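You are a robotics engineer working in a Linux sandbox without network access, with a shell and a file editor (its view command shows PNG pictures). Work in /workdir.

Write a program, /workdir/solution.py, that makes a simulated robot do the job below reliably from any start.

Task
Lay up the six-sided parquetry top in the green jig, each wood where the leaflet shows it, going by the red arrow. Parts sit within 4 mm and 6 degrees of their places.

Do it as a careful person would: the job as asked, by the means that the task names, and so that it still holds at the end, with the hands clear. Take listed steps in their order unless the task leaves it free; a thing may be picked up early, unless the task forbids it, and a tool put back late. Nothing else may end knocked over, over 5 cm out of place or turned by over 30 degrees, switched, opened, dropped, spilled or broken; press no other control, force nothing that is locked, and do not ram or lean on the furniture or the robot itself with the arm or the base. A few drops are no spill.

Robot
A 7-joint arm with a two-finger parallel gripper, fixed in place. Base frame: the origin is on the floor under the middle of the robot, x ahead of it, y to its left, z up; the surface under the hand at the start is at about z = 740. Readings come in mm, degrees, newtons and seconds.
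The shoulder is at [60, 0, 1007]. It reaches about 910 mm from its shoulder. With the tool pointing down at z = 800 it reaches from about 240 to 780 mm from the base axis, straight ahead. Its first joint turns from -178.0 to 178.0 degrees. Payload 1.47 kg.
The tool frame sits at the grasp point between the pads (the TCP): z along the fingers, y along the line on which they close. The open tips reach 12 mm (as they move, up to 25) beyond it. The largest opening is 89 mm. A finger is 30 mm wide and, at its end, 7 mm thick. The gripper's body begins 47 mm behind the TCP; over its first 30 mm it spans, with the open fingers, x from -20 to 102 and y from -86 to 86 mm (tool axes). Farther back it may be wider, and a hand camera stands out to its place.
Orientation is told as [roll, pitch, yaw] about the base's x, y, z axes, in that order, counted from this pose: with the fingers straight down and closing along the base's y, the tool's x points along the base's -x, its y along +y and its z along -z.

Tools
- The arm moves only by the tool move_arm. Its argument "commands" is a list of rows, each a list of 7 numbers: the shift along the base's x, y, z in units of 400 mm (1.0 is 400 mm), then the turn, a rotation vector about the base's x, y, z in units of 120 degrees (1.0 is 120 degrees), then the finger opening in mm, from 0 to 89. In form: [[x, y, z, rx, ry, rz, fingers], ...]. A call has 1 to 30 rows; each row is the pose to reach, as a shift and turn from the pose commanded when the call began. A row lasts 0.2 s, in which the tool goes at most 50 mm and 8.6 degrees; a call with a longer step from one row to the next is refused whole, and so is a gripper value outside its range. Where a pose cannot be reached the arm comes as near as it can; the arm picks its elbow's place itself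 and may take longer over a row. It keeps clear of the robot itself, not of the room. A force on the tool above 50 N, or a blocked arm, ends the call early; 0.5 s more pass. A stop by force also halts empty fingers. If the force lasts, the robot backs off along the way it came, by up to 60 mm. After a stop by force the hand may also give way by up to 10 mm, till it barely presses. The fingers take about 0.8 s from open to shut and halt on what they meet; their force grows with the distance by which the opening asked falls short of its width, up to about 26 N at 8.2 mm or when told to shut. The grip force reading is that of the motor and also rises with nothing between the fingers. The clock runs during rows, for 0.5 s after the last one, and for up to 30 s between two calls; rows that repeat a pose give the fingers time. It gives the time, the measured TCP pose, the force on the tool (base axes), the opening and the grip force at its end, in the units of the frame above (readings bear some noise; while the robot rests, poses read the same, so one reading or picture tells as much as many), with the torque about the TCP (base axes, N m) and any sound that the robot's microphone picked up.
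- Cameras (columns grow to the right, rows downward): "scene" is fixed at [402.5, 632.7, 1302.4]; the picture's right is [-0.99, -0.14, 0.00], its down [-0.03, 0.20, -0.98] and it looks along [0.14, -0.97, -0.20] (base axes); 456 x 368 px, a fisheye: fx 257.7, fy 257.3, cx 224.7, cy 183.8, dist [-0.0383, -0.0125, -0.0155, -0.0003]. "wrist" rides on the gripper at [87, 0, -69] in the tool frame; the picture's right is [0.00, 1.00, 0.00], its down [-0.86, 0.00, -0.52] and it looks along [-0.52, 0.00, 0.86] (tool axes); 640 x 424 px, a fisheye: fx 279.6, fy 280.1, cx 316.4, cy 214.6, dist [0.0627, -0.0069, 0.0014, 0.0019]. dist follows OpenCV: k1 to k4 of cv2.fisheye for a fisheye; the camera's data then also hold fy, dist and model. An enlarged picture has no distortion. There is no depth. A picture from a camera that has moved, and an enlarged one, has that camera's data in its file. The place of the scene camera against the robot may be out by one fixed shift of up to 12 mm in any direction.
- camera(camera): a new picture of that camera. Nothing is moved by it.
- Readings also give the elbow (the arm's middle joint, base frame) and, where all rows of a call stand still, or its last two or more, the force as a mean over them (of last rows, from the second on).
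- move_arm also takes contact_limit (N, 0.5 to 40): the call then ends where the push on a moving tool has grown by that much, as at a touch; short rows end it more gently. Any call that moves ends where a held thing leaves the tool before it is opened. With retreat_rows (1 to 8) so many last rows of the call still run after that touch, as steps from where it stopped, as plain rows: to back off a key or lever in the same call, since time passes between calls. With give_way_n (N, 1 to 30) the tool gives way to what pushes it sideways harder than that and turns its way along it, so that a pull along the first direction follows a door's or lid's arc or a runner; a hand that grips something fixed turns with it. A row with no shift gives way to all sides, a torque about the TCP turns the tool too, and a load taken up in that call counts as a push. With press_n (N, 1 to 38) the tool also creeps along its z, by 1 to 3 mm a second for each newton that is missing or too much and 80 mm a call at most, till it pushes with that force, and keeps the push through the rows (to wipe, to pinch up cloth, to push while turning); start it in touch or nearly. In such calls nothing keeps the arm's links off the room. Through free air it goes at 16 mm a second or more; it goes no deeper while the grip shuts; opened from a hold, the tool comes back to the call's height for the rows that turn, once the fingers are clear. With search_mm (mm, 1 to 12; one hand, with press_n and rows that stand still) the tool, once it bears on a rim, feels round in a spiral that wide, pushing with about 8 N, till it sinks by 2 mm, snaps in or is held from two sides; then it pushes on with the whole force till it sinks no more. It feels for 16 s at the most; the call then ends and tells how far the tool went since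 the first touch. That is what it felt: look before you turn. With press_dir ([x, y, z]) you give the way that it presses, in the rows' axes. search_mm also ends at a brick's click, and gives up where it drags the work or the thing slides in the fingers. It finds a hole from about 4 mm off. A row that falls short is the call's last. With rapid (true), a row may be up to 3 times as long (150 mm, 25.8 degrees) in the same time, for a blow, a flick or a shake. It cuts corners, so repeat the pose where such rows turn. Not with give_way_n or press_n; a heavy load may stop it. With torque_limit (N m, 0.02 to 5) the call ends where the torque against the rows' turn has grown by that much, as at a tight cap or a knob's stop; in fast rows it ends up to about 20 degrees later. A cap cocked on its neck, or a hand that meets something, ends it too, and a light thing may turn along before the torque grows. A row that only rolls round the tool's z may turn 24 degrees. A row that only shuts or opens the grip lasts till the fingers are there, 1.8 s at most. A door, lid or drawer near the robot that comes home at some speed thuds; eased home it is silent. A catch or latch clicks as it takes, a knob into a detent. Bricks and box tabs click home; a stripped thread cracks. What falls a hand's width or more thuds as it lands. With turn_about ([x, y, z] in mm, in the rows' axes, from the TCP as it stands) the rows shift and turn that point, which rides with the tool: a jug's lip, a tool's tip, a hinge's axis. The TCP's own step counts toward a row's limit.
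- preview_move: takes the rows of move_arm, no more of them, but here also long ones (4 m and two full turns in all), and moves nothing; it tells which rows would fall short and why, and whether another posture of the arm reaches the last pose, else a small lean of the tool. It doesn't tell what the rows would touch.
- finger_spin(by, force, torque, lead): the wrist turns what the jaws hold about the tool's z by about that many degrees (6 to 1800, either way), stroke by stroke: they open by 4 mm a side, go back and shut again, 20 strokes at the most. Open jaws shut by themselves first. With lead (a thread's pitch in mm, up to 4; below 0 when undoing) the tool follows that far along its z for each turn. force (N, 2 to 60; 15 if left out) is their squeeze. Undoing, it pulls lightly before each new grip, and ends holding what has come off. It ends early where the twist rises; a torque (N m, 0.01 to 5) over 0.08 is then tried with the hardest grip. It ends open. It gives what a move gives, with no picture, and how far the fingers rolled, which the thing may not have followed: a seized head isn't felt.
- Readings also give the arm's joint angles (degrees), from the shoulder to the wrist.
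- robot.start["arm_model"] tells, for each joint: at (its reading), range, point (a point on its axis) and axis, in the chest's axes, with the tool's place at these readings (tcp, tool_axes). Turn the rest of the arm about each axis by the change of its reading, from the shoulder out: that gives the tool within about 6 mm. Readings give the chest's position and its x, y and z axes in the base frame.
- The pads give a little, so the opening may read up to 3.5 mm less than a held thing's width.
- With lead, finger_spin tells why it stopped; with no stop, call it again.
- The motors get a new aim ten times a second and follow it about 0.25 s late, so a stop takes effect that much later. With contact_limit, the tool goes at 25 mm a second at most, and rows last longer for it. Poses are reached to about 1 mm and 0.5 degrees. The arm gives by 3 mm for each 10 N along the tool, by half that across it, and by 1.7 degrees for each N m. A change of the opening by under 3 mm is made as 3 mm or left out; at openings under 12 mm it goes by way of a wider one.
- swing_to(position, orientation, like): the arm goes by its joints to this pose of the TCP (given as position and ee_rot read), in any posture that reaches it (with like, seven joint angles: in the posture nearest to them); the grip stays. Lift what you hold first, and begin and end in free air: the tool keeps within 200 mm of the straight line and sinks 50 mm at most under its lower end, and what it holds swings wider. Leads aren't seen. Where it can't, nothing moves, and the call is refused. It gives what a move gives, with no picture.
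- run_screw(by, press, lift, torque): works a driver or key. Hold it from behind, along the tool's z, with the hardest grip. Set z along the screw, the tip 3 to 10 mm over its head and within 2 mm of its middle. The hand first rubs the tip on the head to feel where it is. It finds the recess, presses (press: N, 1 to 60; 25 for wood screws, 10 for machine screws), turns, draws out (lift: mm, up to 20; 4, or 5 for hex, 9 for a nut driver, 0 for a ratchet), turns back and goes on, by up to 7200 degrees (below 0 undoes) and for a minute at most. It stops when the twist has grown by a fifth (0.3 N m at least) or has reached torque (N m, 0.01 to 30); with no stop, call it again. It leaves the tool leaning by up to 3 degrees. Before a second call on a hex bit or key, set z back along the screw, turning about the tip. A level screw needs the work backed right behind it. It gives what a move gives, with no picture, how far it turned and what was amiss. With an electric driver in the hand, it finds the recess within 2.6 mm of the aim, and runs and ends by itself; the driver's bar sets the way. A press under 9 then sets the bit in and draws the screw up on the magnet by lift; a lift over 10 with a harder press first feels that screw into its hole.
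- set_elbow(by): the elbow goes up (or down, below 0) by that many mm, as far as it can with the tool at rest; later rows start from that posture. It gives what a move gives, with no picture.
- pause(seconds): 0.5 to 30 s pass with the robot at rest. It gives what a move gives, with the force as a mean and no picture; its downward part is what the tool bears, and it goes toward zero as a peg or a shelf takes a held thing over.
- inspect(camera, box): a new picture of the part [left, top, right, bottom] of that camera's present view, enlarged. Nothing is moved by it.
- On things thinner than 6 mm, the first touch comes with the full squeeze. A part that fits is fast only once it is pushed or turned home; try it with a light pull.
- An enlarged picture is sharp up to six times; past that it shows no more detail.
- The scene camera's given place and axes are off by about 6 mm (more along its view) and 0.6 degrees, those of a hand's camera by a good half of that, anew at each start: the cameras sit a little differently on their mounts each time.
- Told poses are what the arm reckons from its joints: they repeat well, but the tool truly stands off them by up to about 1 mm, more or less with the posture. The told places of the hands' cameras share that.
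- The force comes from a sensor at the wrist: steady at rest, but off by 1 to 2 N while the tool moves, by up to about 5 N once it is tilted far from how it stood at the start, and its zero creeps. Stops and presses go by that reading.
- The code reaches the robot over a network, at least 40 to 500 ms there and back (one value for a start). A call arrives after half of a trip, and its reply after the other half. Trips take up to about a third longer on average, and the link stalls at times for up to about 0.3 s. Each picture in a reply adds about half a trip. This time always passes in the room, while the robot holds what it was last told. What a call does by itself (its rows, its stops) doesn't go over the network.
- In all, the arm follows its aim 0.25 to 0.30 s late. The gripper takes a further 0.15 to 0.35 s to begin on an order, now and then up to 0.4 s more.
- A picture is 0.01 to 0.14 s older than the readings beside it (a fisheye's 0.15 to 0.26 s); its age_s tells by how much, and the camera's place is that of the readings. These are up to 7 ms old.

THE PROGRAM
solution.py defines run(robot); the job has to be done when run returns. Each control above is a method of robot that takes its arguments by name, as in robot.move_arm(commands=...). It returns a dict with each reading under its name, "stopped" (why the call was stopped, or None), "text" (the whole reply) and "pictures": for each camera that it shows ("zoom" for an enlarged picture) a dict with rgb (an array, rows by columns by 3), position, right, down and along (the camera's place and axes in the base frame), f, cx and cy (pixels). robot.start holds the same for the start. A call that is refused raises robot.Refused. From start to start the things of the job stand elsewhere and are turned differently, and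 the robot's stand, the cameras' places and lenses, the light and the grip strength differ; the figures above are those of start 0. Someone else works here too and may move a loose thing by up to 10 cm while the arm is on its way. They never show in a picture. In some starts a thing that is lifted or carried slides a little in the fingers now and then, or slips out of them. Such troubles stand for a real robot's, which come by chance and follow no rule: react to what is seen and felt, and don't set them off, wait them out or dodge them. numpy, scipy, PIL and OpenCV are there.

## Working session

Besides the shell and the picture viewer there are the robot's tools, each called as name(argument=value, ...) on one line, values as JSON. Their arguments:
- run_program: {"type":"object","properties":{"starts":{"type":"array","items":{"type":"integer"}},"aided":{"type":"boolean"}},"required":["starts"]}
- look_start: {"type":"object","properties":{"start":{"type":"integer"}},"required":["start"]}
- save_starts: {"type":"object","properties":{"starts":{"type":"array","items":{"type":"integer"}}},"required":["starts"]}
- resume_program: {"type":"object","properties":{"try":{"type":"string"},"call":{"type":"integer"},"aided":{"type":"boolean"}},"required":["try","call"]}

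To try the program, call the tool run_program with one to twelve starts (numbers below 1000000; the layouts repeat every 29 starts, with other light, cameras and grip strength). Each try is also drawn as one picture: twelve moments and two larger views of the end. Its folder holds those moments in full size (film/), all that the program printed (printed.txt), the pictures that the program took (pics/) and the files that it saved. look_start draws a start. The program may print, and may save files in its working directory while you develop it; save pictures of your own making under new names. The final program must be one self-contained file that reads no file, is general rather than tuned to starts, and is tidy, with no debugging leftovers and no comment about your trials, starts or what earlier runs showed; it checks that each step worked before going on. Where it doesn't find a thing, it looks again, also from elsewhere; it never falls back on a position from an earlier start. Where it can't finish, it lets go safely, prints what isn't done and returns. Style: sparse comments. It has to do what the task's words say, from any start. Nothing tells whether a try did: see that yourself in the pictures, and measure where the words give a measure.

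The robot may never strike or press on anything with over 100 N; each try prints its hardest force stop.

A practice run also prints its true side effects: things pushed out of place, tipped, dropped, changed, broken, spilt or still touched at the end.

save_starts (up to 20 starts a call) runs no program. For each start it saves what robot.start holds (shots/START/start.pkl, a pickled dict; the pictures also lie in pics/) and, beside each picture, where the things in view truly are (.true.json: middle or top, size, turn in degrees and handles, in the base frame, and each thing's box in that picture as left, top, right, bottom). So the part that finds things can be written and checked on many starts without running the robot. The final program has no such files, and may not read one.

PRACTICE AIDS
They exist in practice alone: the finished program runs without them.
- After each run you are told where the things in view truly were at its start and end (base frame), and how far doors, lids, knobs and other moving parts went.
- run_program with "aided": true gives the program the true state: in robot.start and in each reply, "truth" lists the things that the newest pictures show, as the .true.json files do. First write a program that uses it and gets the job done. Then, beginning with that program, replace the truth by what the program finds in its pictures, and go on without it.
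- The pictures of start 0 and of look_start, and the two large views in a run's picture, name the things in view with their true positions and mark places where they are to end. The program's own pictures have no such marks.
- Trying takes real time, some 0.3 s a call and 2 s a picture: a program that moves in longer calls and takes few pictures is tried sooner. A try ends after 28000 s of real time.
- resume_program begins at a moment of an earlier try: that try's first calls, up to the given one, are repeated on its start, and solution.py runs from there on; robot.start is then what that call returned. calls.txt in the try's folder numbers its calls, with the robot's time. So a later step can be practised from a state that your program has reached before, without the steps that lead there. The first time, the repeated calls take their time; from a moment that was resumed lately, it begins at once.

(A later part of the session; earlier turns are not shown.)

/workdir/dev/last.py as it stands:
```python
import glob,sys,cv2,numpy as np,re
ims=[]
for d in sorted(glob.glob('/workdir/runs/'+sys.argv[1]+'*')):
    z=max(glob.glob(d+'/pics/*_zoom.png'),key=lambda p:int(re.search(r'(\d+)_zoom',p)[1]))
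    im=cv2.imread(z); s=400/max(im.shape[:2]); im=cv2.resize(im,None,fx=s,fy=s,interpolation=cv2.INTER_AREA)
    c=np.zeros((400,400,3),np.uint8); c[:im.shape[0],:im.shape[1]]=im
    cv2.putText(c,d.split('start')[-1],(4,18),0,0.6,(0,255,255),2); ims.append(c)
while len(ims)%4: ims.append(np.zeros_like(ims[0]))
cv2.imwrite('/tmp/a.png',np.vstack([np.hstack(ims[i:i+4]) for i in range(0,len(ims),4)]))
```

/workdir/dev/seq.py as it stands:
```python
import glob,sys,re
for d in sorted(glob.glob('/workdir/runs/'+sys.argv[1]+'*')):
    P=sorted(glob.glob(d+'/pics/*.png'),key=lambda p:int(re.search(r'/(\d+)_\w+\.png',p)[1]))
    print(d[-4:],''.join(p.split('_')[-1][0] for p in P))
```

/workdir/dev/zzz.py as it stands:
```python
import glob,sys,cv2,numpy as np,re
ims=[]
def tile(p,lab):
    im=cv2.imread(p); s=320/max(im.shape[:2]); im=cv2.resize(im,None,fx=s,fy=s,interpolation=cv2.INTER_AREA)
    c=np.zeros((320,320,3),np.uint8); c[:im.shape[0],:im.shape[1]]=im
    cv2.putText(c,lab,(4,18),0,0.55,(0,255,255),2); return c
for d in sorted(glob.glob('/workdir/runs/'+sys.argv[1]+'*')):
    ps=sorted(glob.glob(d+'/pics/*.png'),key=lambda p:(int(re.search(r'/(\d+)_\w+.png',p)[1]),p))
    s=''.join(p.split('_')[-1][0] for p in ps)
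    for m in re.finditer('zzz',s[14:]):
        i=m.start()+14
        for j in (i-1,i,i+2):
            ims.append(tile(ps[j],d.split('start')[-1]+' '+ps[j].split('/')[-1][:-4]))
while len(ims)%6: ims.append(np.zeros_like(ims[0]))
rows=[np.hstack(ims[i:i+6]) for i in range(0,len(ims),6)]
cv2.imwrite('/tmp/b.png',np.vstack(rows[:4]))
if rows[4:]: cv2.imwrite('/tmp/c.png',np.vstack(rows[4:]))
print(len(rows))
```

run_program(starts=[3001,3004,3006,3009,3011,3014,3016,3019,3021,3024,3026,3028])

```text
start 3001: the program ran to its end; ended at 743 s after 474 calls; force stops 0; side effects: none; picture: runs/033_start3001/film.png
truly, at the start (base frame, mm): mitred border strip middle [471.0, 234.0, 750.0], turned 73.0 degrees; mitred border strip middle [584.0, 281.0, 750.0], turned 41.0 degrees; mitred border strip middle [511.0, 514.0, 750.0], turned -10.0 degrees; mitred border strip middle [604.0, -232.0, 750.0], turned 32.0 degrees; mitred border strip middle [571.0, -98.0, 750.0], turned 177.0 degrees; mitred border strip middle [545.0, -427.0, 750.0], turned 97.0 degrees; maple lozenge middle [477.0, 353.0, 750.0], turned -57.0 degrees; maple lozenge middle [596.0, 417.0, 750.0], turned -135.0 degrees; maple lozenge middle [357.0, -203.0, 750.0], turned -178.0 degrees; maple lozenge middle [333.0, 350.0, 750.0], turned -7.0 degrees; cherry lozenge middle [450.0, -263.0, 750.0], turned -92.0 degrees; cherry lozenge middle [263.0, -190.0, 750.0], turned 106.0 degrees; cherry lozenge middle [286.0, -360.0, 750.0], turned -75.0 degrees; cherry lozenge middle [369.0, 263.0, 750.0], turned 71.0 degrees; walnut lozenge middle [274.0, 221.0, 750.0], turned 41.0 degrees; walnut lozenge middle [460.0, -144.0, 750.0], turned -83.0 degrees
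truly, at the end (base frame, mm): mitred border strip middle [348.0, 5.0, 759.0], turned -60.0 degrees; mitred border strip middle [503.0, 6.0, 759.0], turned 60.0 degrees; mitred border strip middle [348.0, 95.0, 759.0], turned -120.0 degrees; mitred border strip middle [425.0, -39.0, 759.0], turned 0.0 degrees; mitred border strip middle [503.0, 95.0, 759.0], turned 120.0 degrees; mitred border strip middle [425.0, 140.0, 759.0], turned -180.0 degrees; maple lozenge middle [357.0, 50.0, 759.0], turned -90.0 degrees; maple lozenge middle [493.0, 50.0, 759.0], turned -90.0 degrees; maple lozenge middle [426.0, 10.0, 759.0], turned 90.0 degrees; maple lozenge middle [425.0, 90.0, 759.0], turned -90.0 degrees; cherry lozenge middle [391.0, 108.0, 759.0], turned 30.0 degrees; cherry lozenge middle [459.0, -9.0, 759.0], turned -150.0 degrees; cherry lozenge middle [391.0, 31.0, 759.0], turned 30.0 degrees; cherry lozenge middle [459.0, 70.0, 759.0], turned 30.0 degrees; walnut lozenge middle [459.0, 31.0, 759.0], turned -30.0 degrees; walnut lozenge middle [460.0, 109.0, 759.0], turned -30.0 degrees

start 3004: the program ran to its end; ended at 836 s after 478 calls; force stops 0; side effects: none; picture: runs/033_start3004/film.png
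truly, at the start (base frame, mm): mitred border strip middle [580.0, 283.0, 750.0], turned 94.0 degrees; mitred border strip middle [399.0, 526.0, 750.0], turned 91.0 degrees; mitred border strip middle [707.0, 398.0, 750.0], turned 128.0 degrees; mitred border strip middle [705.0, -285.0, 750.0], turned -150.0 degrees; mitred border strip middle [656.0, -63.0, 750.0], turned 35.0 degrees; mitred border strip middle [546.0, -387.0, 750.0], turned 126.0 degrees; maple lozenge middle [595.0, 575.0, 750.0], turned 13.0 degrees; maple lozenge middle [508.0, 327.0, 750.0], turned -73.0 degrees; maple lozenge middle [418.0, -88.0, 750.0], turned 99.0 degrees; maple lozenge middle [670.0, 213.0, 750.0], turned -109.0 degrees; cherry lozenge middle [397.0, -191.0, 750.0], turned 19.0 degrees; cherry lozenge middle [325.0, -58.0, 750.0], turned 151.0 degrees; cherry lozenge middle [439.0, -357.0, 750.0], turned -44.0 degrees; cherry lozenge middle [347.0, 266.0, 750.0], turned -97.0 degrees; walnut lozenge middle [325.0, 388.0, 750.0], turned 150.0 degrees; walnut lozenge middle [523.0, -52.0, 750.0], turned 149.0 degrees
truly, at the end (base frame, mm): mitred border strip middle [398.0, 55.0, 759.0], turned -60.0 degrees; mitred border strip middle [552.0, 55.0, 759.0], turned 60.0 degrees; mitred border strip middle [398.0, 145.0, 759.0], turned -120.0 degrees; mitred border strip middle [475.0, 190.0, 759.0], turned -180.0 degrees; mitred border strip middle [475.0, 11.0, 759.0], turned 0.0 degrees; mitred border strip middle [552.0, 145.0, 759.0], turned 120.0 degrees; maple lozenge middle [407.0, 101.0, 759.0], turned -89.0 degrees; maple lozenge middle [476.0, 140.0, 759.0], turned -90.0 degrees; maple lozenge middle [475.0, 61.0, 759.0], turned 91.0 degrees; maple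 lozenge middle [543.0, 100.0, 759.0], turned -90.0 degrees; cherry lozenge middle [508.0, 119.0, 759.0], turned 30.0 degrees; cherry lozenge middle [509.0, 41.0, 759.0], turned -149.0 degrees; cherry lozenge middle [441.0, 159.0, 759.0], turned 30.0 degrees; cherry lozenge middle [441.0, 81.0, 759.0], turned -150.0 degrees; walnut lozenge middle [441.0, 42.0, 759.0], turned 150.0 degrees; walnut lozenge middle [509.0, 80.0, 759.0], turned 150.0 degrees

start 3006: the program ran to its end; ended at 1026 s after 618 calls; force stops 0; side effects: none; picture: runs/033_start3006/film.png
truly, at the start (base frame, mm): mitred border strip middle [673.0, 304.0, 750.0], turned -93.0 degrees; mitred border strip middle [767.0, 348.0, 750.0], turned 63.0 degrees; mitred border strip middle [732.0, 525.0, 750.0], turned -29.0 degrees; mitred border strip middle [503.0, -130.0, 750.0], turned 101.0 degrees; mitred border strip middle [732.0, -158.0, 750.0], turned 158.0 degrees; mitred border strip middle [811.0, -284.0, 750.0], turned -65.0 degrees; maple lozenge middle [505.0, 446.0, 750.0], turned 34.0 degrees; maple lozenge middle [784.0, 91.0, 750.0], turned -63.0 degrees; maple lozenge middle [420.0, -164.0, 750.0], turned 74.0 degrees; maple lozenge middle [530.0, 307.0, 750.0], turned -43.0 degrees; cherry lozenge middle [602.0, -231.0, 750.0], turned -111.0 degrees; cherry lozenge middle [609.0, -70.0, 750.0], turned 112.0 degrees; cherry lozenge middle [413.0, -58.0, 750.0], turned 17.0 degrees; cherry lozenge middle [403.0, 319.0, 750.0], turned 72.0 degrees; walnut lozenge middle [619.0, 431.0, 750.0], turned -16.0 degrees; walnut lozenge middle [746.0, -13.0, 750.0], turned 121.0 degrees
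truly, at the end (base frame, mm): mitred border strip middle [575.0, 190.0, 759.0], turned 180.0 degrees; mitred border strip middle [498.0, 56.0, 759.0], turned -60.0 degrees; mitred border strip middle [653.0, 56.0, 759.0], turned 60.0 degrees; mitred border strip middle [652.0, 145.0, 759.0], turned 120.0 degrees; mitred border strip middle [498.0, 145.0, 759.0], turned -120.0 degrees; mitred border strip middle [575.0, 11.0, 759.0], turned 0.0 degrees; maple lozenge middle [507.0, 101.0, 759.0], turned -90.0 degrees; maple lozenge middle [643.0, 100.0, 759.0], turned -90.0 degrees; maple lozenge middle [575.0, 61.0, 759.0], turned 90.0 degrees; maple lozenge middle [575.0, 139.0, 759.0], turned -90.0 degrees; cherry lozenge middle [610.0, 120.0, 759.0], turned -150.0 degrees; cherry lozenge middle [542.0, 159.0, 759.0], turned -150.0 degrees; cherry lozenge middle [542.0, 81.0, 759.0], turned 30.0 degrees; cherry lozenge middle [609.0, 41.0, 759.0], turned 30.0 degrees; walnut lozenge middle [541.0, 119.0, 759.0], turned -30.0 degrees; walnut lozenge middle [610.0, 80.0, 759.0], turned 150.0 degrees

start 3009: the program ran to its end; ended at 957 s after 610 calls; force stops 0; side effects: none; picture: runs/033_start3009/film.png
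truly, at the start (base frame, mm): mitred border strip middle [713.0, -30.0, 750.0], turned -94.0 degrees; mitred border strip middle [651.0, 386.0, 750.0], turned -85.0 degrees; mitred border strip middle [669.0, 536.0, 750.0], turned -20.0 degrees; mitred border strip middle [609.0, -130.0, 750.0], turned -94.0 degrees; mitred border strip middle [561.0, -299.0, 750.0], turned 119.0 degrees; mitred border strip middle [808.0, -198.0, 750.0], turned 89.0 degrees; maple lozenge middle [462.0, 401.0, 750.0], turned -125.0 degrees; maple lozenge middle [374.0, 259.0, 750.0], turned 133.0 degrees; maple lozenge middle [343.0, -246.0, 750.0], turned -13.0 degrees; maple lozenge middle [572.0, 311.0, 750.0], turned -150.0 degrees; cherry lozenge middle [346.0, 121.0, 750.0], turned -95.0 degrees; cherry lozenge middle [446.0, -204.0, 750.0], turned 91.0 degrees; cherry lozenge middle [402.0, -332.0, 750.0], turned -83.0 degrees; cherry lozenge middle [715.0, 184.0, 750.0], turned 130.0 degrees; walnut lozenge middle [368.0, 377.0, 750.0], turned -101.0 degrees; walnut lozenge middle [711.0, -181.0, 750.0], turned -14.0 degrees
truly, at the end (base frame, mm): mitred border strip middle [448.0, 145.0, 759.0], turned -120.0 degrees; mitred border strip middle [525.0, 190.0, 759.0], turned -180.0 degrees; mitred border strip middle [602.0, 56.0, 759.0], turned 60.0 degrees; mitred border strip middle [448.0, 55.0, 759.0], turned -60.0 degrees; mitred border strip middle [602.0, 145.0, 759.0], turned 120.0 degrees; mitred border strip middle [525.0, 11.0, 759.0], turned 0.0 degrees; maple lozenge middle [593.0, 100.0, 759.0], turned 90.0 degrees; maple lozenge middle [525.0, 139.0, 759.0], turned 90.0 degrees; maple lozenge middle [525.0, 61.0, 759.0], turned -90.0 degrees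; maple lozenge middle [457.0, 101.0, 759.0], turned -90.0 degrees; cherry lozenge middle [559.0, 41.0, 759.0], turned -150.0 degrees; cherry lozenge middle [560.0, 120.0, 759.0], turned -150.0 degrees; cherry lozenge middle [492.0, 81.0, 759.0], turned 30.0 degrees; cherry lozenge middle [492.0, 159.0, 759.0], turned -149.0 degrees; walnut lozenge middle [492.0, 41.0, 759.0], turned 150.0 degrees; walnut lozenge middle [559.0, 159.0, 759.0], turned -30.0 degrees

start 3011: the program ran to its end; ended at 819 s after 551 calls; force stops 0; side effects: none; picture: runs/033_start3011/film.png
truly, at the start (base frame, mm): mitred border strip middle [272.0, 654.0, 750.0], turned 67.0 degrees; mitred border strip middle [407.0, 587.0, 750.0], turned -157.0 degrees; mitred border strip middle [203.0, 747.0, 750.0], turned -90.0 degrees; mitred border strip middle [766.0, 336.0, 750.0], turned -47.0 degrees; mitred border strip middle [689.0, 291.0, 750.0], turned 133.0 degrees; mitred border strip middle [780.0, 96.0, 750.0], turned -27.0 degrees; maple lozenge middle [265.0, 441.0, 750.0], turned -138.0 degrees; maple lozenge middle [314.0, 530.0, 750.0], turned -35.0 degrees; maple lozenge middle [642.0, -62.0, 750.0], turned -105.0 degrees; maple lozenge middle [516.0, 540.0, 750.0], turned -63.0 degrees; cherry lozenge middle [673.0, 183.0, 750.0], turned -62.0 degrees; cherry lozenge middle [576.0, 88.0, 750.0], turned -73.0 degrees; cherry lozenge middle [698.0, 7.0, 750.0], turned -41.0 degrees; cherry lozenge middle [193.0, 579.0, 750.0], turned -30.0 degrees; walnut lozenge middle [105.0, 477.0, 750.0], turned -163.0 degrees; walnut lozenge middle [615.0, 451.0, 750.0], turned -74.0 degrees
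truly, at the end (base frame, mm): mitred border strip middle [419.0, 285.0, 759.0], turned -15.0 degrees; mitred border strip middle [465.0, 458.0, 759.0], turned 165.0 degrees; mitred border strip middle [528.0, 394.0, 759.0], turned 105.0 degrees; mitred border strip middle [356.0, 348.0, 759.0], turned -75.0 degrees; mitred border strip middle [379.0, 435.0, 759.0], turned -135.0 degrees; mitred border strip middle [505.0, 308.0, 759.0], turned 45.0 degrees; maple lozenge middle [470.0, 343.0, 759.0], turned 135.0 degrees; maple lozenge middle [490.0, 419.0, 759.0], turned -46.0 degrees; maple lozenge middle [414.0, 399.0, 759.0], turned -45.0 degrees; maple lozenge middle [394.0, 323.0, 759.0], turned -45.0 degrees; cherry lozenge middle [376.0, 389.0, 759.0], turned -105.0 degrees; cherry lozenge middle [452.0, 410.0, 759.0], turned -106.0 degrees; cherry lozenge middle [433.0, 334.0, 759.0], turned 75.0 degrees; cherry lozenge middle [507.0, 354.0, 759.0], turned 75.0 degrees; walnut lozenge middle [424.0, 437.0, 759.0], turned -166.0 degrees; walnut lozenge middle [404.0, 362.0, 759.0], turned -165.0 degrees

start 3014: the program ran to its end; ended at 711 s after 451 calls; force stops 0; side effects: none; picture: runs/033_start3014/film.png
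truly, at the start (base frame, mm): mitred border strip middle [607.0, 245.0, 750.0], turned 5.0 degrees; mitred border strip middle [678.0, 367.0, 750.0], turned 28.0 degrees; mitred border strip middle [538.0, 505.0, 750.0], turned 179.0 degrees; mitred border strip middle [520.0, -156.0, 750.0], turned -86.0 degrees; mitred border strip middle [614.0, -5.0, 750.0], turned -134.0 degrees; mitred border strip middle [618.0, -155.0, 750.0], turned 53.0 degrees; maple lozenge middle [360.0, 382.0, 750.0], turned -73.0 degrees; maple lozenge middle [596.0, 133.0, 750.0], turned 90.0 degrees; maple lozenge middle [267.0, -142.0, 750.0], turned 89.0 degrees; maple lozenge middle [500.0, 407.0, 750.0], turned 120.0 degrees; cherry lozenge middle [370.0, -205.0, 750.0], turned -150.0 degrees; cherry lozenge middle [251.0, -4.0, 750.0], turned -108.0 degrees; cherry lozenge middle [604.0, -267.0, 750.0], turned -73.0 degrees; cherry lozenge middle [380.0, 504.0, 750.0], turned -178.0 degrees; walnut lozenge middle [359.0, 250.0, 750.0], turned 40.0 degrees; walnut lozenge middle [463.0, -109.0, 750.0], turned -93.0 degrees
truly, at the end (base frame, mm): mitred border strip middle [502.0, 56.0, 759.0], turned 60.0 degrees; mitred border strip middle [348.0, 145.0, 759.0], turned -120.0 degrees; mitred border strip middle [425.0, 190.0, 759.0], turned -180.0 degrees; mitred border strip middle [348.0, 55.0, 759.0], turned -60.0 degrees; mitred border strip middle [502.0, 145.0, 759.0], turned 120.0 degrees; mitred border strip middle [425.0, 11.0, 759.0], turned 0.0 degrees; maple lozenge middle [425.0, 61.0, 759.0], turned -90.0 degrees; maple lozenge middle [425.0, 139.0, 759.0], turned 90.0 degrees; maple lozenge middle [358.0, 100.0, 759.0], turned 90.0 degrees; maple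 lozenge middle [493.0, 100.0, 759.0], turned 90.0 degrees; cherry lozenge middle [458.0, 41.0, 759.0], turned -150.0 degrees; cherry lozenge middle [391.0, 158.0, 759.0], turned -150.0 degrees; cherry lozenge middle [391.0, 80.0, 759.0], turned 30.0 degrees; cherry lozenge middle [459.0, 120.0, 759.0], turned -150.0 degrees; walnut lozenge middle [459.0, 81.0, 759.0], turned -31.0 degrees; walnut lozenge middle [458.0, 159.0, 759.0], turned -30.0 degrees

start 3016: the program ran to its end; ended at 772 s after 445 calls; force stops 0; side effects: none; picture: runs/033_start3016/film.png
truly, at the start (base frame, mm): mitred border strip middle [666.0, 170.0, 750.0], turned 107.0 degrees; mitred border strip middle [736.0, 392.0, 750.0], turned 46.0 degrees; mitred border strip middle [573.0, 515.0, 750.0], turned 43.0 degrees; mitred border strip middle [562.0, -135.0, 750.0], turned 13.0 degrees; mitred border strip middle [674.0, -24.0, 750.0], turned 89.0 degrees; mitred border strip middle [616.0, -368.0, 750.0], turned -149.0 degrees; maple lozenge middle [403.0, 273.0, 750.0], turned 171.0 degrees; maple lozenge middle [301.0, 215.0, 750.0], turned -45.0 degrees; maple lozenge middle [481.0, -402.0, 750.0], turned 13.0 degrees; maple lozenge middle [579.0, 240.0, 750.0], turned -169.0 degrees; cherry lozenge middle [458.0, -282.0, 750.0], turned 26.0 degrees; cherry lozenge middle [321.0, -376.0, 750.0], turned -18.0 degrees; cherry lozenge middle [333.0, -236.0, 750.0], turned 89.0 degrees; cherry lozenge middle [468.0, 198.0, 750.0], turned -3.0 degrees; walnut lozenge middle [531.0, 384.0, 750.0], turned 99.0 degrees; walnut lozenge middle [644.0, -208.0, 750.0], turned -179.0 degrees
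truly, at the end (base frame, mm): mitred border strip middle [398.0, 95.0, 759.0], turned -120.0 degrees; mitred border strip middle [552.0, 6.0, 759.0], turned 60.0 degrees; mitred border strip middle [476.0, -39.0, 759.0], turned 0.0 degrees; mitred border strip middle [398.0, 6.0, 759.0], turned -60.0 degrees; mitred border strip middle [475.0, 140.0, 759.0], turned -180.0 degrees; mitred border strip middle [552.0, 95.0, 759.0], turned 120.0 degrees; maple lozenge middle [476.0, 89.0, 759.0], turned -90.0 degrees; maple lozenge middle [476.0, 11.0, 759.0], turned -90.0 degrees; maple lozenge middle [543.0, 50.0, 759.0], turned 90.0 degrees; maple lozenge middle [407.0, 51.0, 759.0], turned -90.0 degrees; cherry lozenge middle [441.0, 31.0, 759.0], turned 29.0 degrees; cherry lozenge middle [510.0, 70.0, 759.0], turned 30.0 degrees; cherry lozenge middle [509.0, -9.0, 759.0], turned -150.0 degrees; cherry lozenge middle [442.0, 109.0, 759.0], turned 30.0 degrees; walnut lozenge middle [509.0, 109.0, 759.0], turned -31.0 degrees; walnut lozenge middle [442.0, 70.0, 759.0], turned 150.0 degrees

start 3019: the program ran to its end; ended at 828 s after 474 calls; force stops 0; side effects: none; picture: runs/033_start3019/film.png
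truly, at the start (base frame, mm): mitred border strip middle [680.0, 297.0, 750.0], turned -51.0 degrees; mitred border strip middle [599.0, 135.0, 750.0], turned -82.0 degrees; mitred border strip middle [547.0, 306.0, 750.0], turned 52.0 degrees; mitred border strip middle [659.0, -152.0, 750.0], turned 38.0 degrees; mitred border strip middle [709.0, -336.0, 750.0], turned -171.0 degrees; mitred border strip middle [649.0, -475.0, 750.0], turned -2.0 degrees; maple lozenge middle [371.0, 345.0, 750.0], turned -163.0 degrees; maple lozenge middle [675.0, 160.0, 750.0], turned 97.0 degrees; maple lozenge middle [315.0, -434.0, 750.0], turned -135.0 degrees; maple lozenge middle [363.0, 235.0, 750.0], turned -94.0 degrees; cherry lozenge middle [577.0, -347.0, 750.0], turned -129.0 degrees; cherry lozenge middle [321.0, -234.0, 750.0], turned 124.0 degrees; cherry lozenge middle [419.0, -468.0, 750.0], turned 130.0 degrees; cherry lozenge middle [454.0, 191.0, 750.0], turned -51.0 degrees; walnut lozenge middle [327.0, 112.0, 750.0], turned 148.0 degrees; walnut lozenge middle [654.0, -2.0, 750.0], turned 160.0 degrees
truly, at the end (base frame, mm): mitred border strip middle [552.0, -95.0, 759.0], turned 60.0 degrees; mitred border strip middle [552.0, -5.0, 759.0], turned 120.0 degrees; mitred border strip middle [398.0, -94.0, 759.0], turned -60.0 degrees; mitred border strip middle [475.0, -139.0, 759.0], turned 0.0 degrees; mitred border strip middle [475.0, 40.0, 759.0], turned -180.0 degrees; mitred border strip middle [398.0, -5.0, 759.0], turned -120.0 degrees; maple lozenge middle [476.0, -10.0, 759.0], turned 90.0 degrees; maple lozenge middle [407.0, -49.0, 759.0], turned 90.0 degrees; maple lozenge middle [543.0, -50.0, 759.0], turned -90.0 degrees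; maple lozenge middle [476.0, -88.0, 759.0], turned 89.0 degrees; cherry lozenge middle [441.0, 9.0, 759.0], turned -151.0 degrees; cherry lozenge middle [509.0, -108.0, 759.0], turned -149.0 degrees; cherry lozenge middle [510.0, -30.0, 759.0], turned -150.0 degrees; cherry lozenge middle [442.0, -69.0, 759.0], turned 30.0 degrees; walnut lozenge middle [509.0, -69.0, 759.0], turned 150.0 degrees; walnut lozenge middle [442.0, -30.0, 759.0], turned 150.0 degrees

start 3021: the program ran to its end; ended at 745 s after 477 calls; force stops 0; side effects: none; picture: runs/033_start3021/film.png
truly, at the start (base frame, mm): mitred border strip middle [344.0, 502.0, 750.0], turned 120.0 degrees; mitred border strip middle [471.0, 589.0, 750.0], turned 145.0 degrees; mitred border strip middle [222.0, 616.0, 750.0], turned 117.0 degrees; mitred border strip middle [732.0, 315.0, 750.0], turned 133.0 degrees; mitred border strip middle [647.0, 327.0, 750.0], turned -45.0 degrees; mitred border strip middle [737.0, 101.0, 750.0], turned 143.0 degrees; maple lozenge middle [153.0, 467.0, 750.0], turned 88.0 degrees; maple lozenge middle [388.0, 722.0, 750.0], turned -55.0 degrees; maple lozenge middle [555.0, -32.0, 750.0], turned -68.0 degrees; maple lozenge middle [99.0, 585.0, 750.0], turned 94.0 degrees; cherry lozenge middle [707.0, 27.0, 750.0], turned 123.0 degrees; cherry lozenge middle [524.0, 161.0, 750.0], turned -150.0 degrees; cherry lozenge middle [649.0, -90.0, 750.0], turned 156.0 degrees; cherry lozenge middle [302.0, 182.0, 750.0], turned 171.0 degrees; walnut lozenge middle [218.0, 371.0, 750.0], turned 139.0 degrees; walnut lozenge middle [609.0, 101.0, 750.0], turned 87.0 degrees
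truly, at the end (base frame, mm): mitred border strip middle [419.0, 214.0, 759.0], turned -15.0 degrees; mitred border strip middle [356.0, 277.0, 759.0], turned -75.0 degrees; mitred border strip middle [505.0, 237.0, 759.0], turned 45.0 degrees; mitred border strip middle [379.0, 364.0, 759.0], turned -135.0 degrees; mitred border strip middle [528.0, 323.0, 759.0], turned 105.0 degrees; mitred border strip middle [465.0, 387.0, 759.0], turned 165.0 degrees; maple lozenge middle [414.0, 328.0, 759.0], turned 135.0 degrees; maple lozenge middle [490.0, 349.0, 759.0], turned -45.0 degrees; maple lozenge middle [470.0, 273.0, 759.0], turned -45.0 degrees; maple lozenge middle [394.0, 252.0, 759.0], turned 135.0 degrees; cherry lozenge middle [452.0, 339.0, 759.0], turned -105.0 degrees; cherry lozenge middle [432.0, 264.0, 759.0], turned -106.0 degrees; cherry lozenge middle [377.0, 318.0, 759.0], turned -104.0 degrees; cherry lozenge middle [508.0, 283.0, 759.0], turned -105.0 degrees; walnut lozenge middle [460.0, 235.0, 759.0], turned 16.0 degrees; walnut lozenge middle [425.0, 367.0, 759.0], turned -165.0 degrees

start 3024: the program ran to its end; ended at 1014 s after 641 calls; force stops 0; side effects: none; picture: runs/033_start3024/film.png
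truly, at the start (base frame, mm): mitred border strip middle [339.0, 528.0, 750.0], turned -31.0 degrees; mitred border strip middle [418.0, 569.0, 750.0], turned -5.0 degrees; mitred border strip middle [54.0, 695.0, 750.0], turned 120.0 degrees; mitred border strip middle [747.0, 22.0, 750.0], turned 67.0 degrees; mitred border strip middle [662.0, 386.0, 750.0], turned -64.0 degrees; mitred border strip middle [620.0, 68.0, 750.0], turned -34.0 degrees; maple lozenge middle [157.0, 542.0, 750.0], turned -120.0 degrees; maple lozenge middle [523.0, 457.0, 750.0], turned -64.0 degrees; maple lozenge middle [564.0, -70.0, 750.0], turned -93.0 degrees; maple lozenge middle [240.0, 693.0, 750.0], turned -112.0 degrees; cherry lozenge middle [821.0, 170.0, 750.0], turned 33.0 degrees; cherry lozenge middle [690.0, 213.0, 750.0], turned -52.0 degrees; cherry lozenge middle [568.0, 244.0, 750.0], turned 135.0 degrees; cherry lozenge middle [255.0, 486.0, 750.0], turned -87.0 degrees; walnut lozenge middle [149.0, 323.0, 750.0], turned 11.0 degrees; walnut lozenge middle [764.0, 286.0, 750.0], turned -69.0 degrees
truly, at the end (base frame, mm): mitred border strip middle [429.0, 422.0, 759.0], turned 165.0 degrees; mitred border strip middle [470.0, 273.0, 759.0], turned 45.0 degrees; mitred border strip middle [321.0, 313.0, 759.0], turned -75.0 degrees; mitred border strip middle [493.0, 360.0, 759.0], turned 105.0 degrees; mitred border strip middle [344.0, 399.0, 759.0], turned -135.0 degrees; mitred border strip middle [383.0, 250.0, 759.0], turned -15.0 degrees; maple lozenge middle [380.0, 364.0, 759.0], turned 135.0 degrees; maple lozenge middle [455.0, 384.0, 759.0], turned -45.0 degrees; maple lozenge middle [434.0, 309.0, 759.0], turned -45.0 degrees; maple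 lozenge middle [359.0, 288.0, 759.0], turned 134.0 degrees; cherry lozenge middle [341.0, 355.0, 759.0], turned 75.0 degrees; cherry lozenge middle [396.0, 298.0, 759.0], turned -105.0 degrees; cherry lozenge middle [418.0, 374.0, 759.0], turned -105.0 degrees; cherry lozenge middle [472.0, 318.0, 759.0], turned -106.0 degrees; walnut lozenge middle [445.0, 347.0, 759.0], turned -165.0 degrees; walnut lozenge middle [369.0, 326.0, 759.0], turned 14.0 degrees

start 3026: the program ran to its end; ended at 860 s after 528 calls; force stops 0; side effects: none; picture: runs/033_start3026/film.png
truly, at the start (base frame, mm): mitred border strip middle [626.0, -156.0, 750.0], turned -58.0 degrees; mitred border strip middle [572.0, 87.0, 750.0], turned 94.0 degrees; mitred border strip middle [608.0, 198.0, 750.0], turned 16.0 degrees; mitred border strip middle [556.0, -417.0, 750.0], turned 45.0 degrees; mitred border strip middle [602.0, -285.0, 750.0], turned 115.0 degrees; mitred border strip middle [319.0, -567.0, 750.0], turned -179.0 degrees; maple lozenge middle [330.0, 99.0, 750.0], turned 142.0 degrees; maple lozenge middle [616.0, 289.0, 750.0], turned -38.0 degrees; maple lozenge middle [336.0, -437.0, 750.0], turned -28.0 degrees; maple lozenge middle [476.0, 349.0, 750.0], turned -93.0 degrees; cherry lozenge middle [511.0, -526.0, 750.0], turned 108.0 degrees; cherry lozenge middle [249.0, -256.0, 750.0], turned -72.0 degrees; cherry lozenge middle [428.0, -430.0, 750.0], turned -74.0 degrees; cherry lozenge middle [481.0, 71.0, 750.0], turned 166.0 degrees; walnut lozenge middle [273.0, 217.0, 750.0], turned -12.0 degrees; walnut lozenge middle [498.0, -290.0, 750.0], turned -161.0 degrees
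truly, at the end (base frame, mm): mitred border strip middle [502.0, -145.0, 759.0], turned 60.0 degrees; mitred border strip middle [348.0, -144.0, 759.0], turned -60.0 degrees; mitred border strip middle [425.0, -189.0, 759.0], turned 0.0 degrees; mitred border strip middle [348.0, -55.0, 759.0], turned -120.0 degrees; mitred border strip middle [502.0, -55.0, 759.0], turned 120.0 degrees; mitred border strip middle [426.0, -10.0, 759.0], turned -180.0 degrees; maple lozenge middle [425.0, -138.0, 759.0], turned 90.0 degrees; maple lozenge middle [493.0, -100.0, 759.0], turned -90.0 degrees; maple lozenge middle [425.0, -60.0, 759.0], turned 91.0 degrees; maple lozenge middle [357.0, -100.0, 759.0], turned -90.0 degrees; cherry lozenge middle [459.0, -80.0, 759.0], turned -149.0 degrees; cherry lozenge middle [391.0, -119.0, 759.0], turned 30.0 degrees; cherry lozenge middle [459.0, -159.0, 759.0], turned 30.0 degrees; cherry lozenge middle [391.0, -40.0, 759.0], turned -150.0 degrees; walnut lozenge middle [392.0, -81.0, 759.0], turned -29.0 degrees; walnut lozenge middle [459.0, -41.0, 759.0], turned 151.0 degrees

start 3028: the program ran to its end; ended at 856 s after 561 calls; force stops 0; side effects: none; picture: runs/033_start3028/film.png
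truly, at the start (base frame, mm): mitred border strip middle [671.0, 430.0, 750.0], turned -114.0 degrees; mitred border strip middle [638.0, 193.0, 750.0], turned 123.0 degrees; mitred border strip middle [407.0, 522.0, 750.0], turned -160.0 degrees; mitred border strip middle [747.0, -305.0, 750.0], turned -154.0 degrees; mitred border strip middle [605.0, -246.0, 750.0], turned -6.0 degrees; mitred border strip middle [657.0, -98.0, 750.0], turned -110.0 degrees; maple lozenge middle [446.0, 311.0, 750.0], turned -160.0 degrees; maple lozenge middle [332.0, 264.0, 750.0], turned -151.0 degrees; maple lozenge middle [352.0, -382.0, 750.0], turned 91.0 degrees; maple lozenge middle [292.0, 155.0, 750.0], turned -44.0 degrees; cherry lozenge middle [545.0, -363.0, 750.0], turned 36.0 degrees; cherry lozenge middle [344.0, -171.0, 750.0], turned 66.0 degrees; cherry lozenge middle [450.0, -317.0, 750.0], turned -95.0 degrees; cherry lozenge middle [562.0, 398.0, 750.0], turned -76.0 degrees; walnut lozenge middle [618.0, 300.0, 750.0], turned -173.0 degrees; walnut lozenge middle [503.0, -152.0, 750.0], turned 71.0 degrees
truly, at the end (base frame, mm): mitred border strip middle [398.0, 95.0, 759.0], turned -120.0 degrees; mitred border strip middle [475.0, 139.0, 759.0], turned -180.0 degrees; mitred border strip middle [553.0, 94.0, 759.0], turned 120.0 degrees; mitred border strip middle [553.0, 6.0, 759.0], turned 60.0 degrees; mitred border strip middle [398.0, 5.0, 759.0], turned -60.0 degrees; mitred border strip middle [475.0, -39.0, 759.0], turned 0.0 degrees; maple lozenge middle [543.0, 50.0, 759.0], turned -90.0 degrees; maple lozenge middle [475.0, 11.0, 759.0], turned 90.0 degrees; maple lozenge middle [407.0, 49.0, 759.0], turned -90.0 degrees; maple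 lozenge middle [475.0, 90.0, 759.0], turned -89.0 degrees; cherry lozenge middle [441.0, 109.0, 759.0], turned 30.0 degrees; cherry lozenge middle [509.0, 70.0, 759.0], turned 29.0 degrees; cherry lozenge middle [441.0, 30.0, 759.0], turned 30.0 degrees; cherry lozenge middle [509.0, -9.0, 759.0], turned -150.0 degrees; walnut lozenge middle [440.0, -8.0, 759.0], turned 150.0 degrees; walnut lozenge middle [510.0, 109.0, 759.0], turned -30.0 degrees
```

```bash
cd /workdir && for d in runs/033*; do echo "$d: $(cat $d/printed.txt | head -3)"; done; ls runs/033_start3001; python3 dev/seq.py 033; python3 dev/last.py 033; python3 dev/zzz.py 033; head -5 runs/033_start3006/calls.txt
```

```text
runs/033_start3001: 
runs/033_start3004: 
runs/033_start3006: 
runs/033_start3009: 
runs/033_start3011: 
runs/033_start3014: 
runs/033_start3016: 
runs/033_start3019: 
runs/033_start3021: 
runs/033_start3024: 
runs/033_start3026: 
runs/033_start3028: 
calls.txt
film
film.png
pics
printed.txt
solution.py
3001 swwzzzzzzzzwzwwwwwwzwzwzwzwzwzwzwzwzwzwzwzwzwzwzwzwzwzwzwzwzwzwzwzwzwzwzwzwzwzwzwzwzwzwzwzwzwzwzwzwzwzwzwz
3004 swwzzzzzzzzwzwwwwwwwwwwwwzwzwzzzwzwzwzwzwzwzwzwzwzwwwzwzwzwzwzwzwzwzwwwzwzwzwzwzwzwzwzwzwzwzwzwzwzwzwzwzwzwzwzwz
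3006 swwzzzzzzzzwzwwwwwwwwwwwwzwzwzwzwzwzwzwzwzwzwzwzwzwzwzwzwzzzwzwwwzwzwzwwwzwzwwwwwzwzwzwzwzwzwzwzwzwzwwwzwzwzwzwzwzwzwzwzwzwzwzwzwzwzwzwzwzwz
3009 swwzzzzzzzzwzwwwwwwzwzwzzzwzwwzwzwzwzwzwzwzwzwzwzwwwzwzwwwzwzwzwzwzwzwzwzwzwzzzwzwzwzwzwzwzwzwzwzwzwzwzwzwzwzwzwzwzwzwzwzwzwzwzwzwzwzwzwzwz
3011 swwzzzzzzzzwzwwwwwwzwzwzwzwzwzwwwzwzwzwwwzwzwwwzwzwzwzwzwzwzwzwzwzwzwzwzwzwzwzwzwzwzwzwzwzwzwzwzwzwzwzwzwzwzwzwzwzwzwzwzwz
3014 swwzzzzzzzzwzwwwwwwzwzwzwzwzwzwzwzwzwzwzwzwzwzwzwzwzwzwzwzwzwzwzwzwzwzwzzzwzwzwzwwzwzwzwzwzwzwzwzwzwzwz
3016 swwzzzzzzzzwzwwwwwwzzzwzwzwzwzwzwzwzwzwzwwwzwzwwwzwzwzwzwzwzwzwzwzwzwzwzwzwzwzwzwzwzwzwzwzwzwzwzwzwz
3019 swwzzzzzzzzwzwwwwwwzwzwzwzwzwzwzwzwwwzwzwwwzwzwzwzwzwzwzwzwzwzwzwzwzwzwzwzwzwzwzwzwzwzwzwzwzwzwzwzwzwzwz
3021 swwzzzzzzzzwzwwwwwwzwzwzwzwzwzwzwzwwwzwzwwwzwzwzwzwzwzwzwzwzwwwzwzwzwzwzwzwzwzwzwzwzwzwzwzwzwzwzwzwwwzwz
3024 swwzzzzzzzzwzwwwwwwwwwwwwzwzwzwzwzwzwzwzwzwzwzwzwzwzwzwzwzwzwzwzwzwzwzwzwzwzwzwzwzwzwzwzwzwzwzwzwzwzwzwzwzwzwzwzwwwzwzwzzzwzwzwzwzwzwzwzwzwzwwwzwz
3026 swwzzzzzzzzwzwwwwwwwwwwwwzwzwzwzwzzzwzwzwzwzwzwzwzwzwzwzwzwzwzwzwzwzwzwzwzwzwzwzwzwzwzwzwzwzwzwzzzwzzzzwzzwzwzwzwzwzwzzzwzwzwzwzwz
3028 swwzzzzzzzzwzwwwwwwzwzwzzzwzwzzzwzwzwzwzwzwzwzwwwzwzwzwwwzzzwzwzwzwzzzwzwzwzwzwzwzwzwzwzwzwzwzwzwzwzwzwzwzwzwzwzwzwzwzwzwzwzwzwzwzwz
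8
1 3.6 s swing_to
2 3.7 s camera
3 5.9 s move_arm
4 8.9 s move_arm
5 10.1 s move_arm
```

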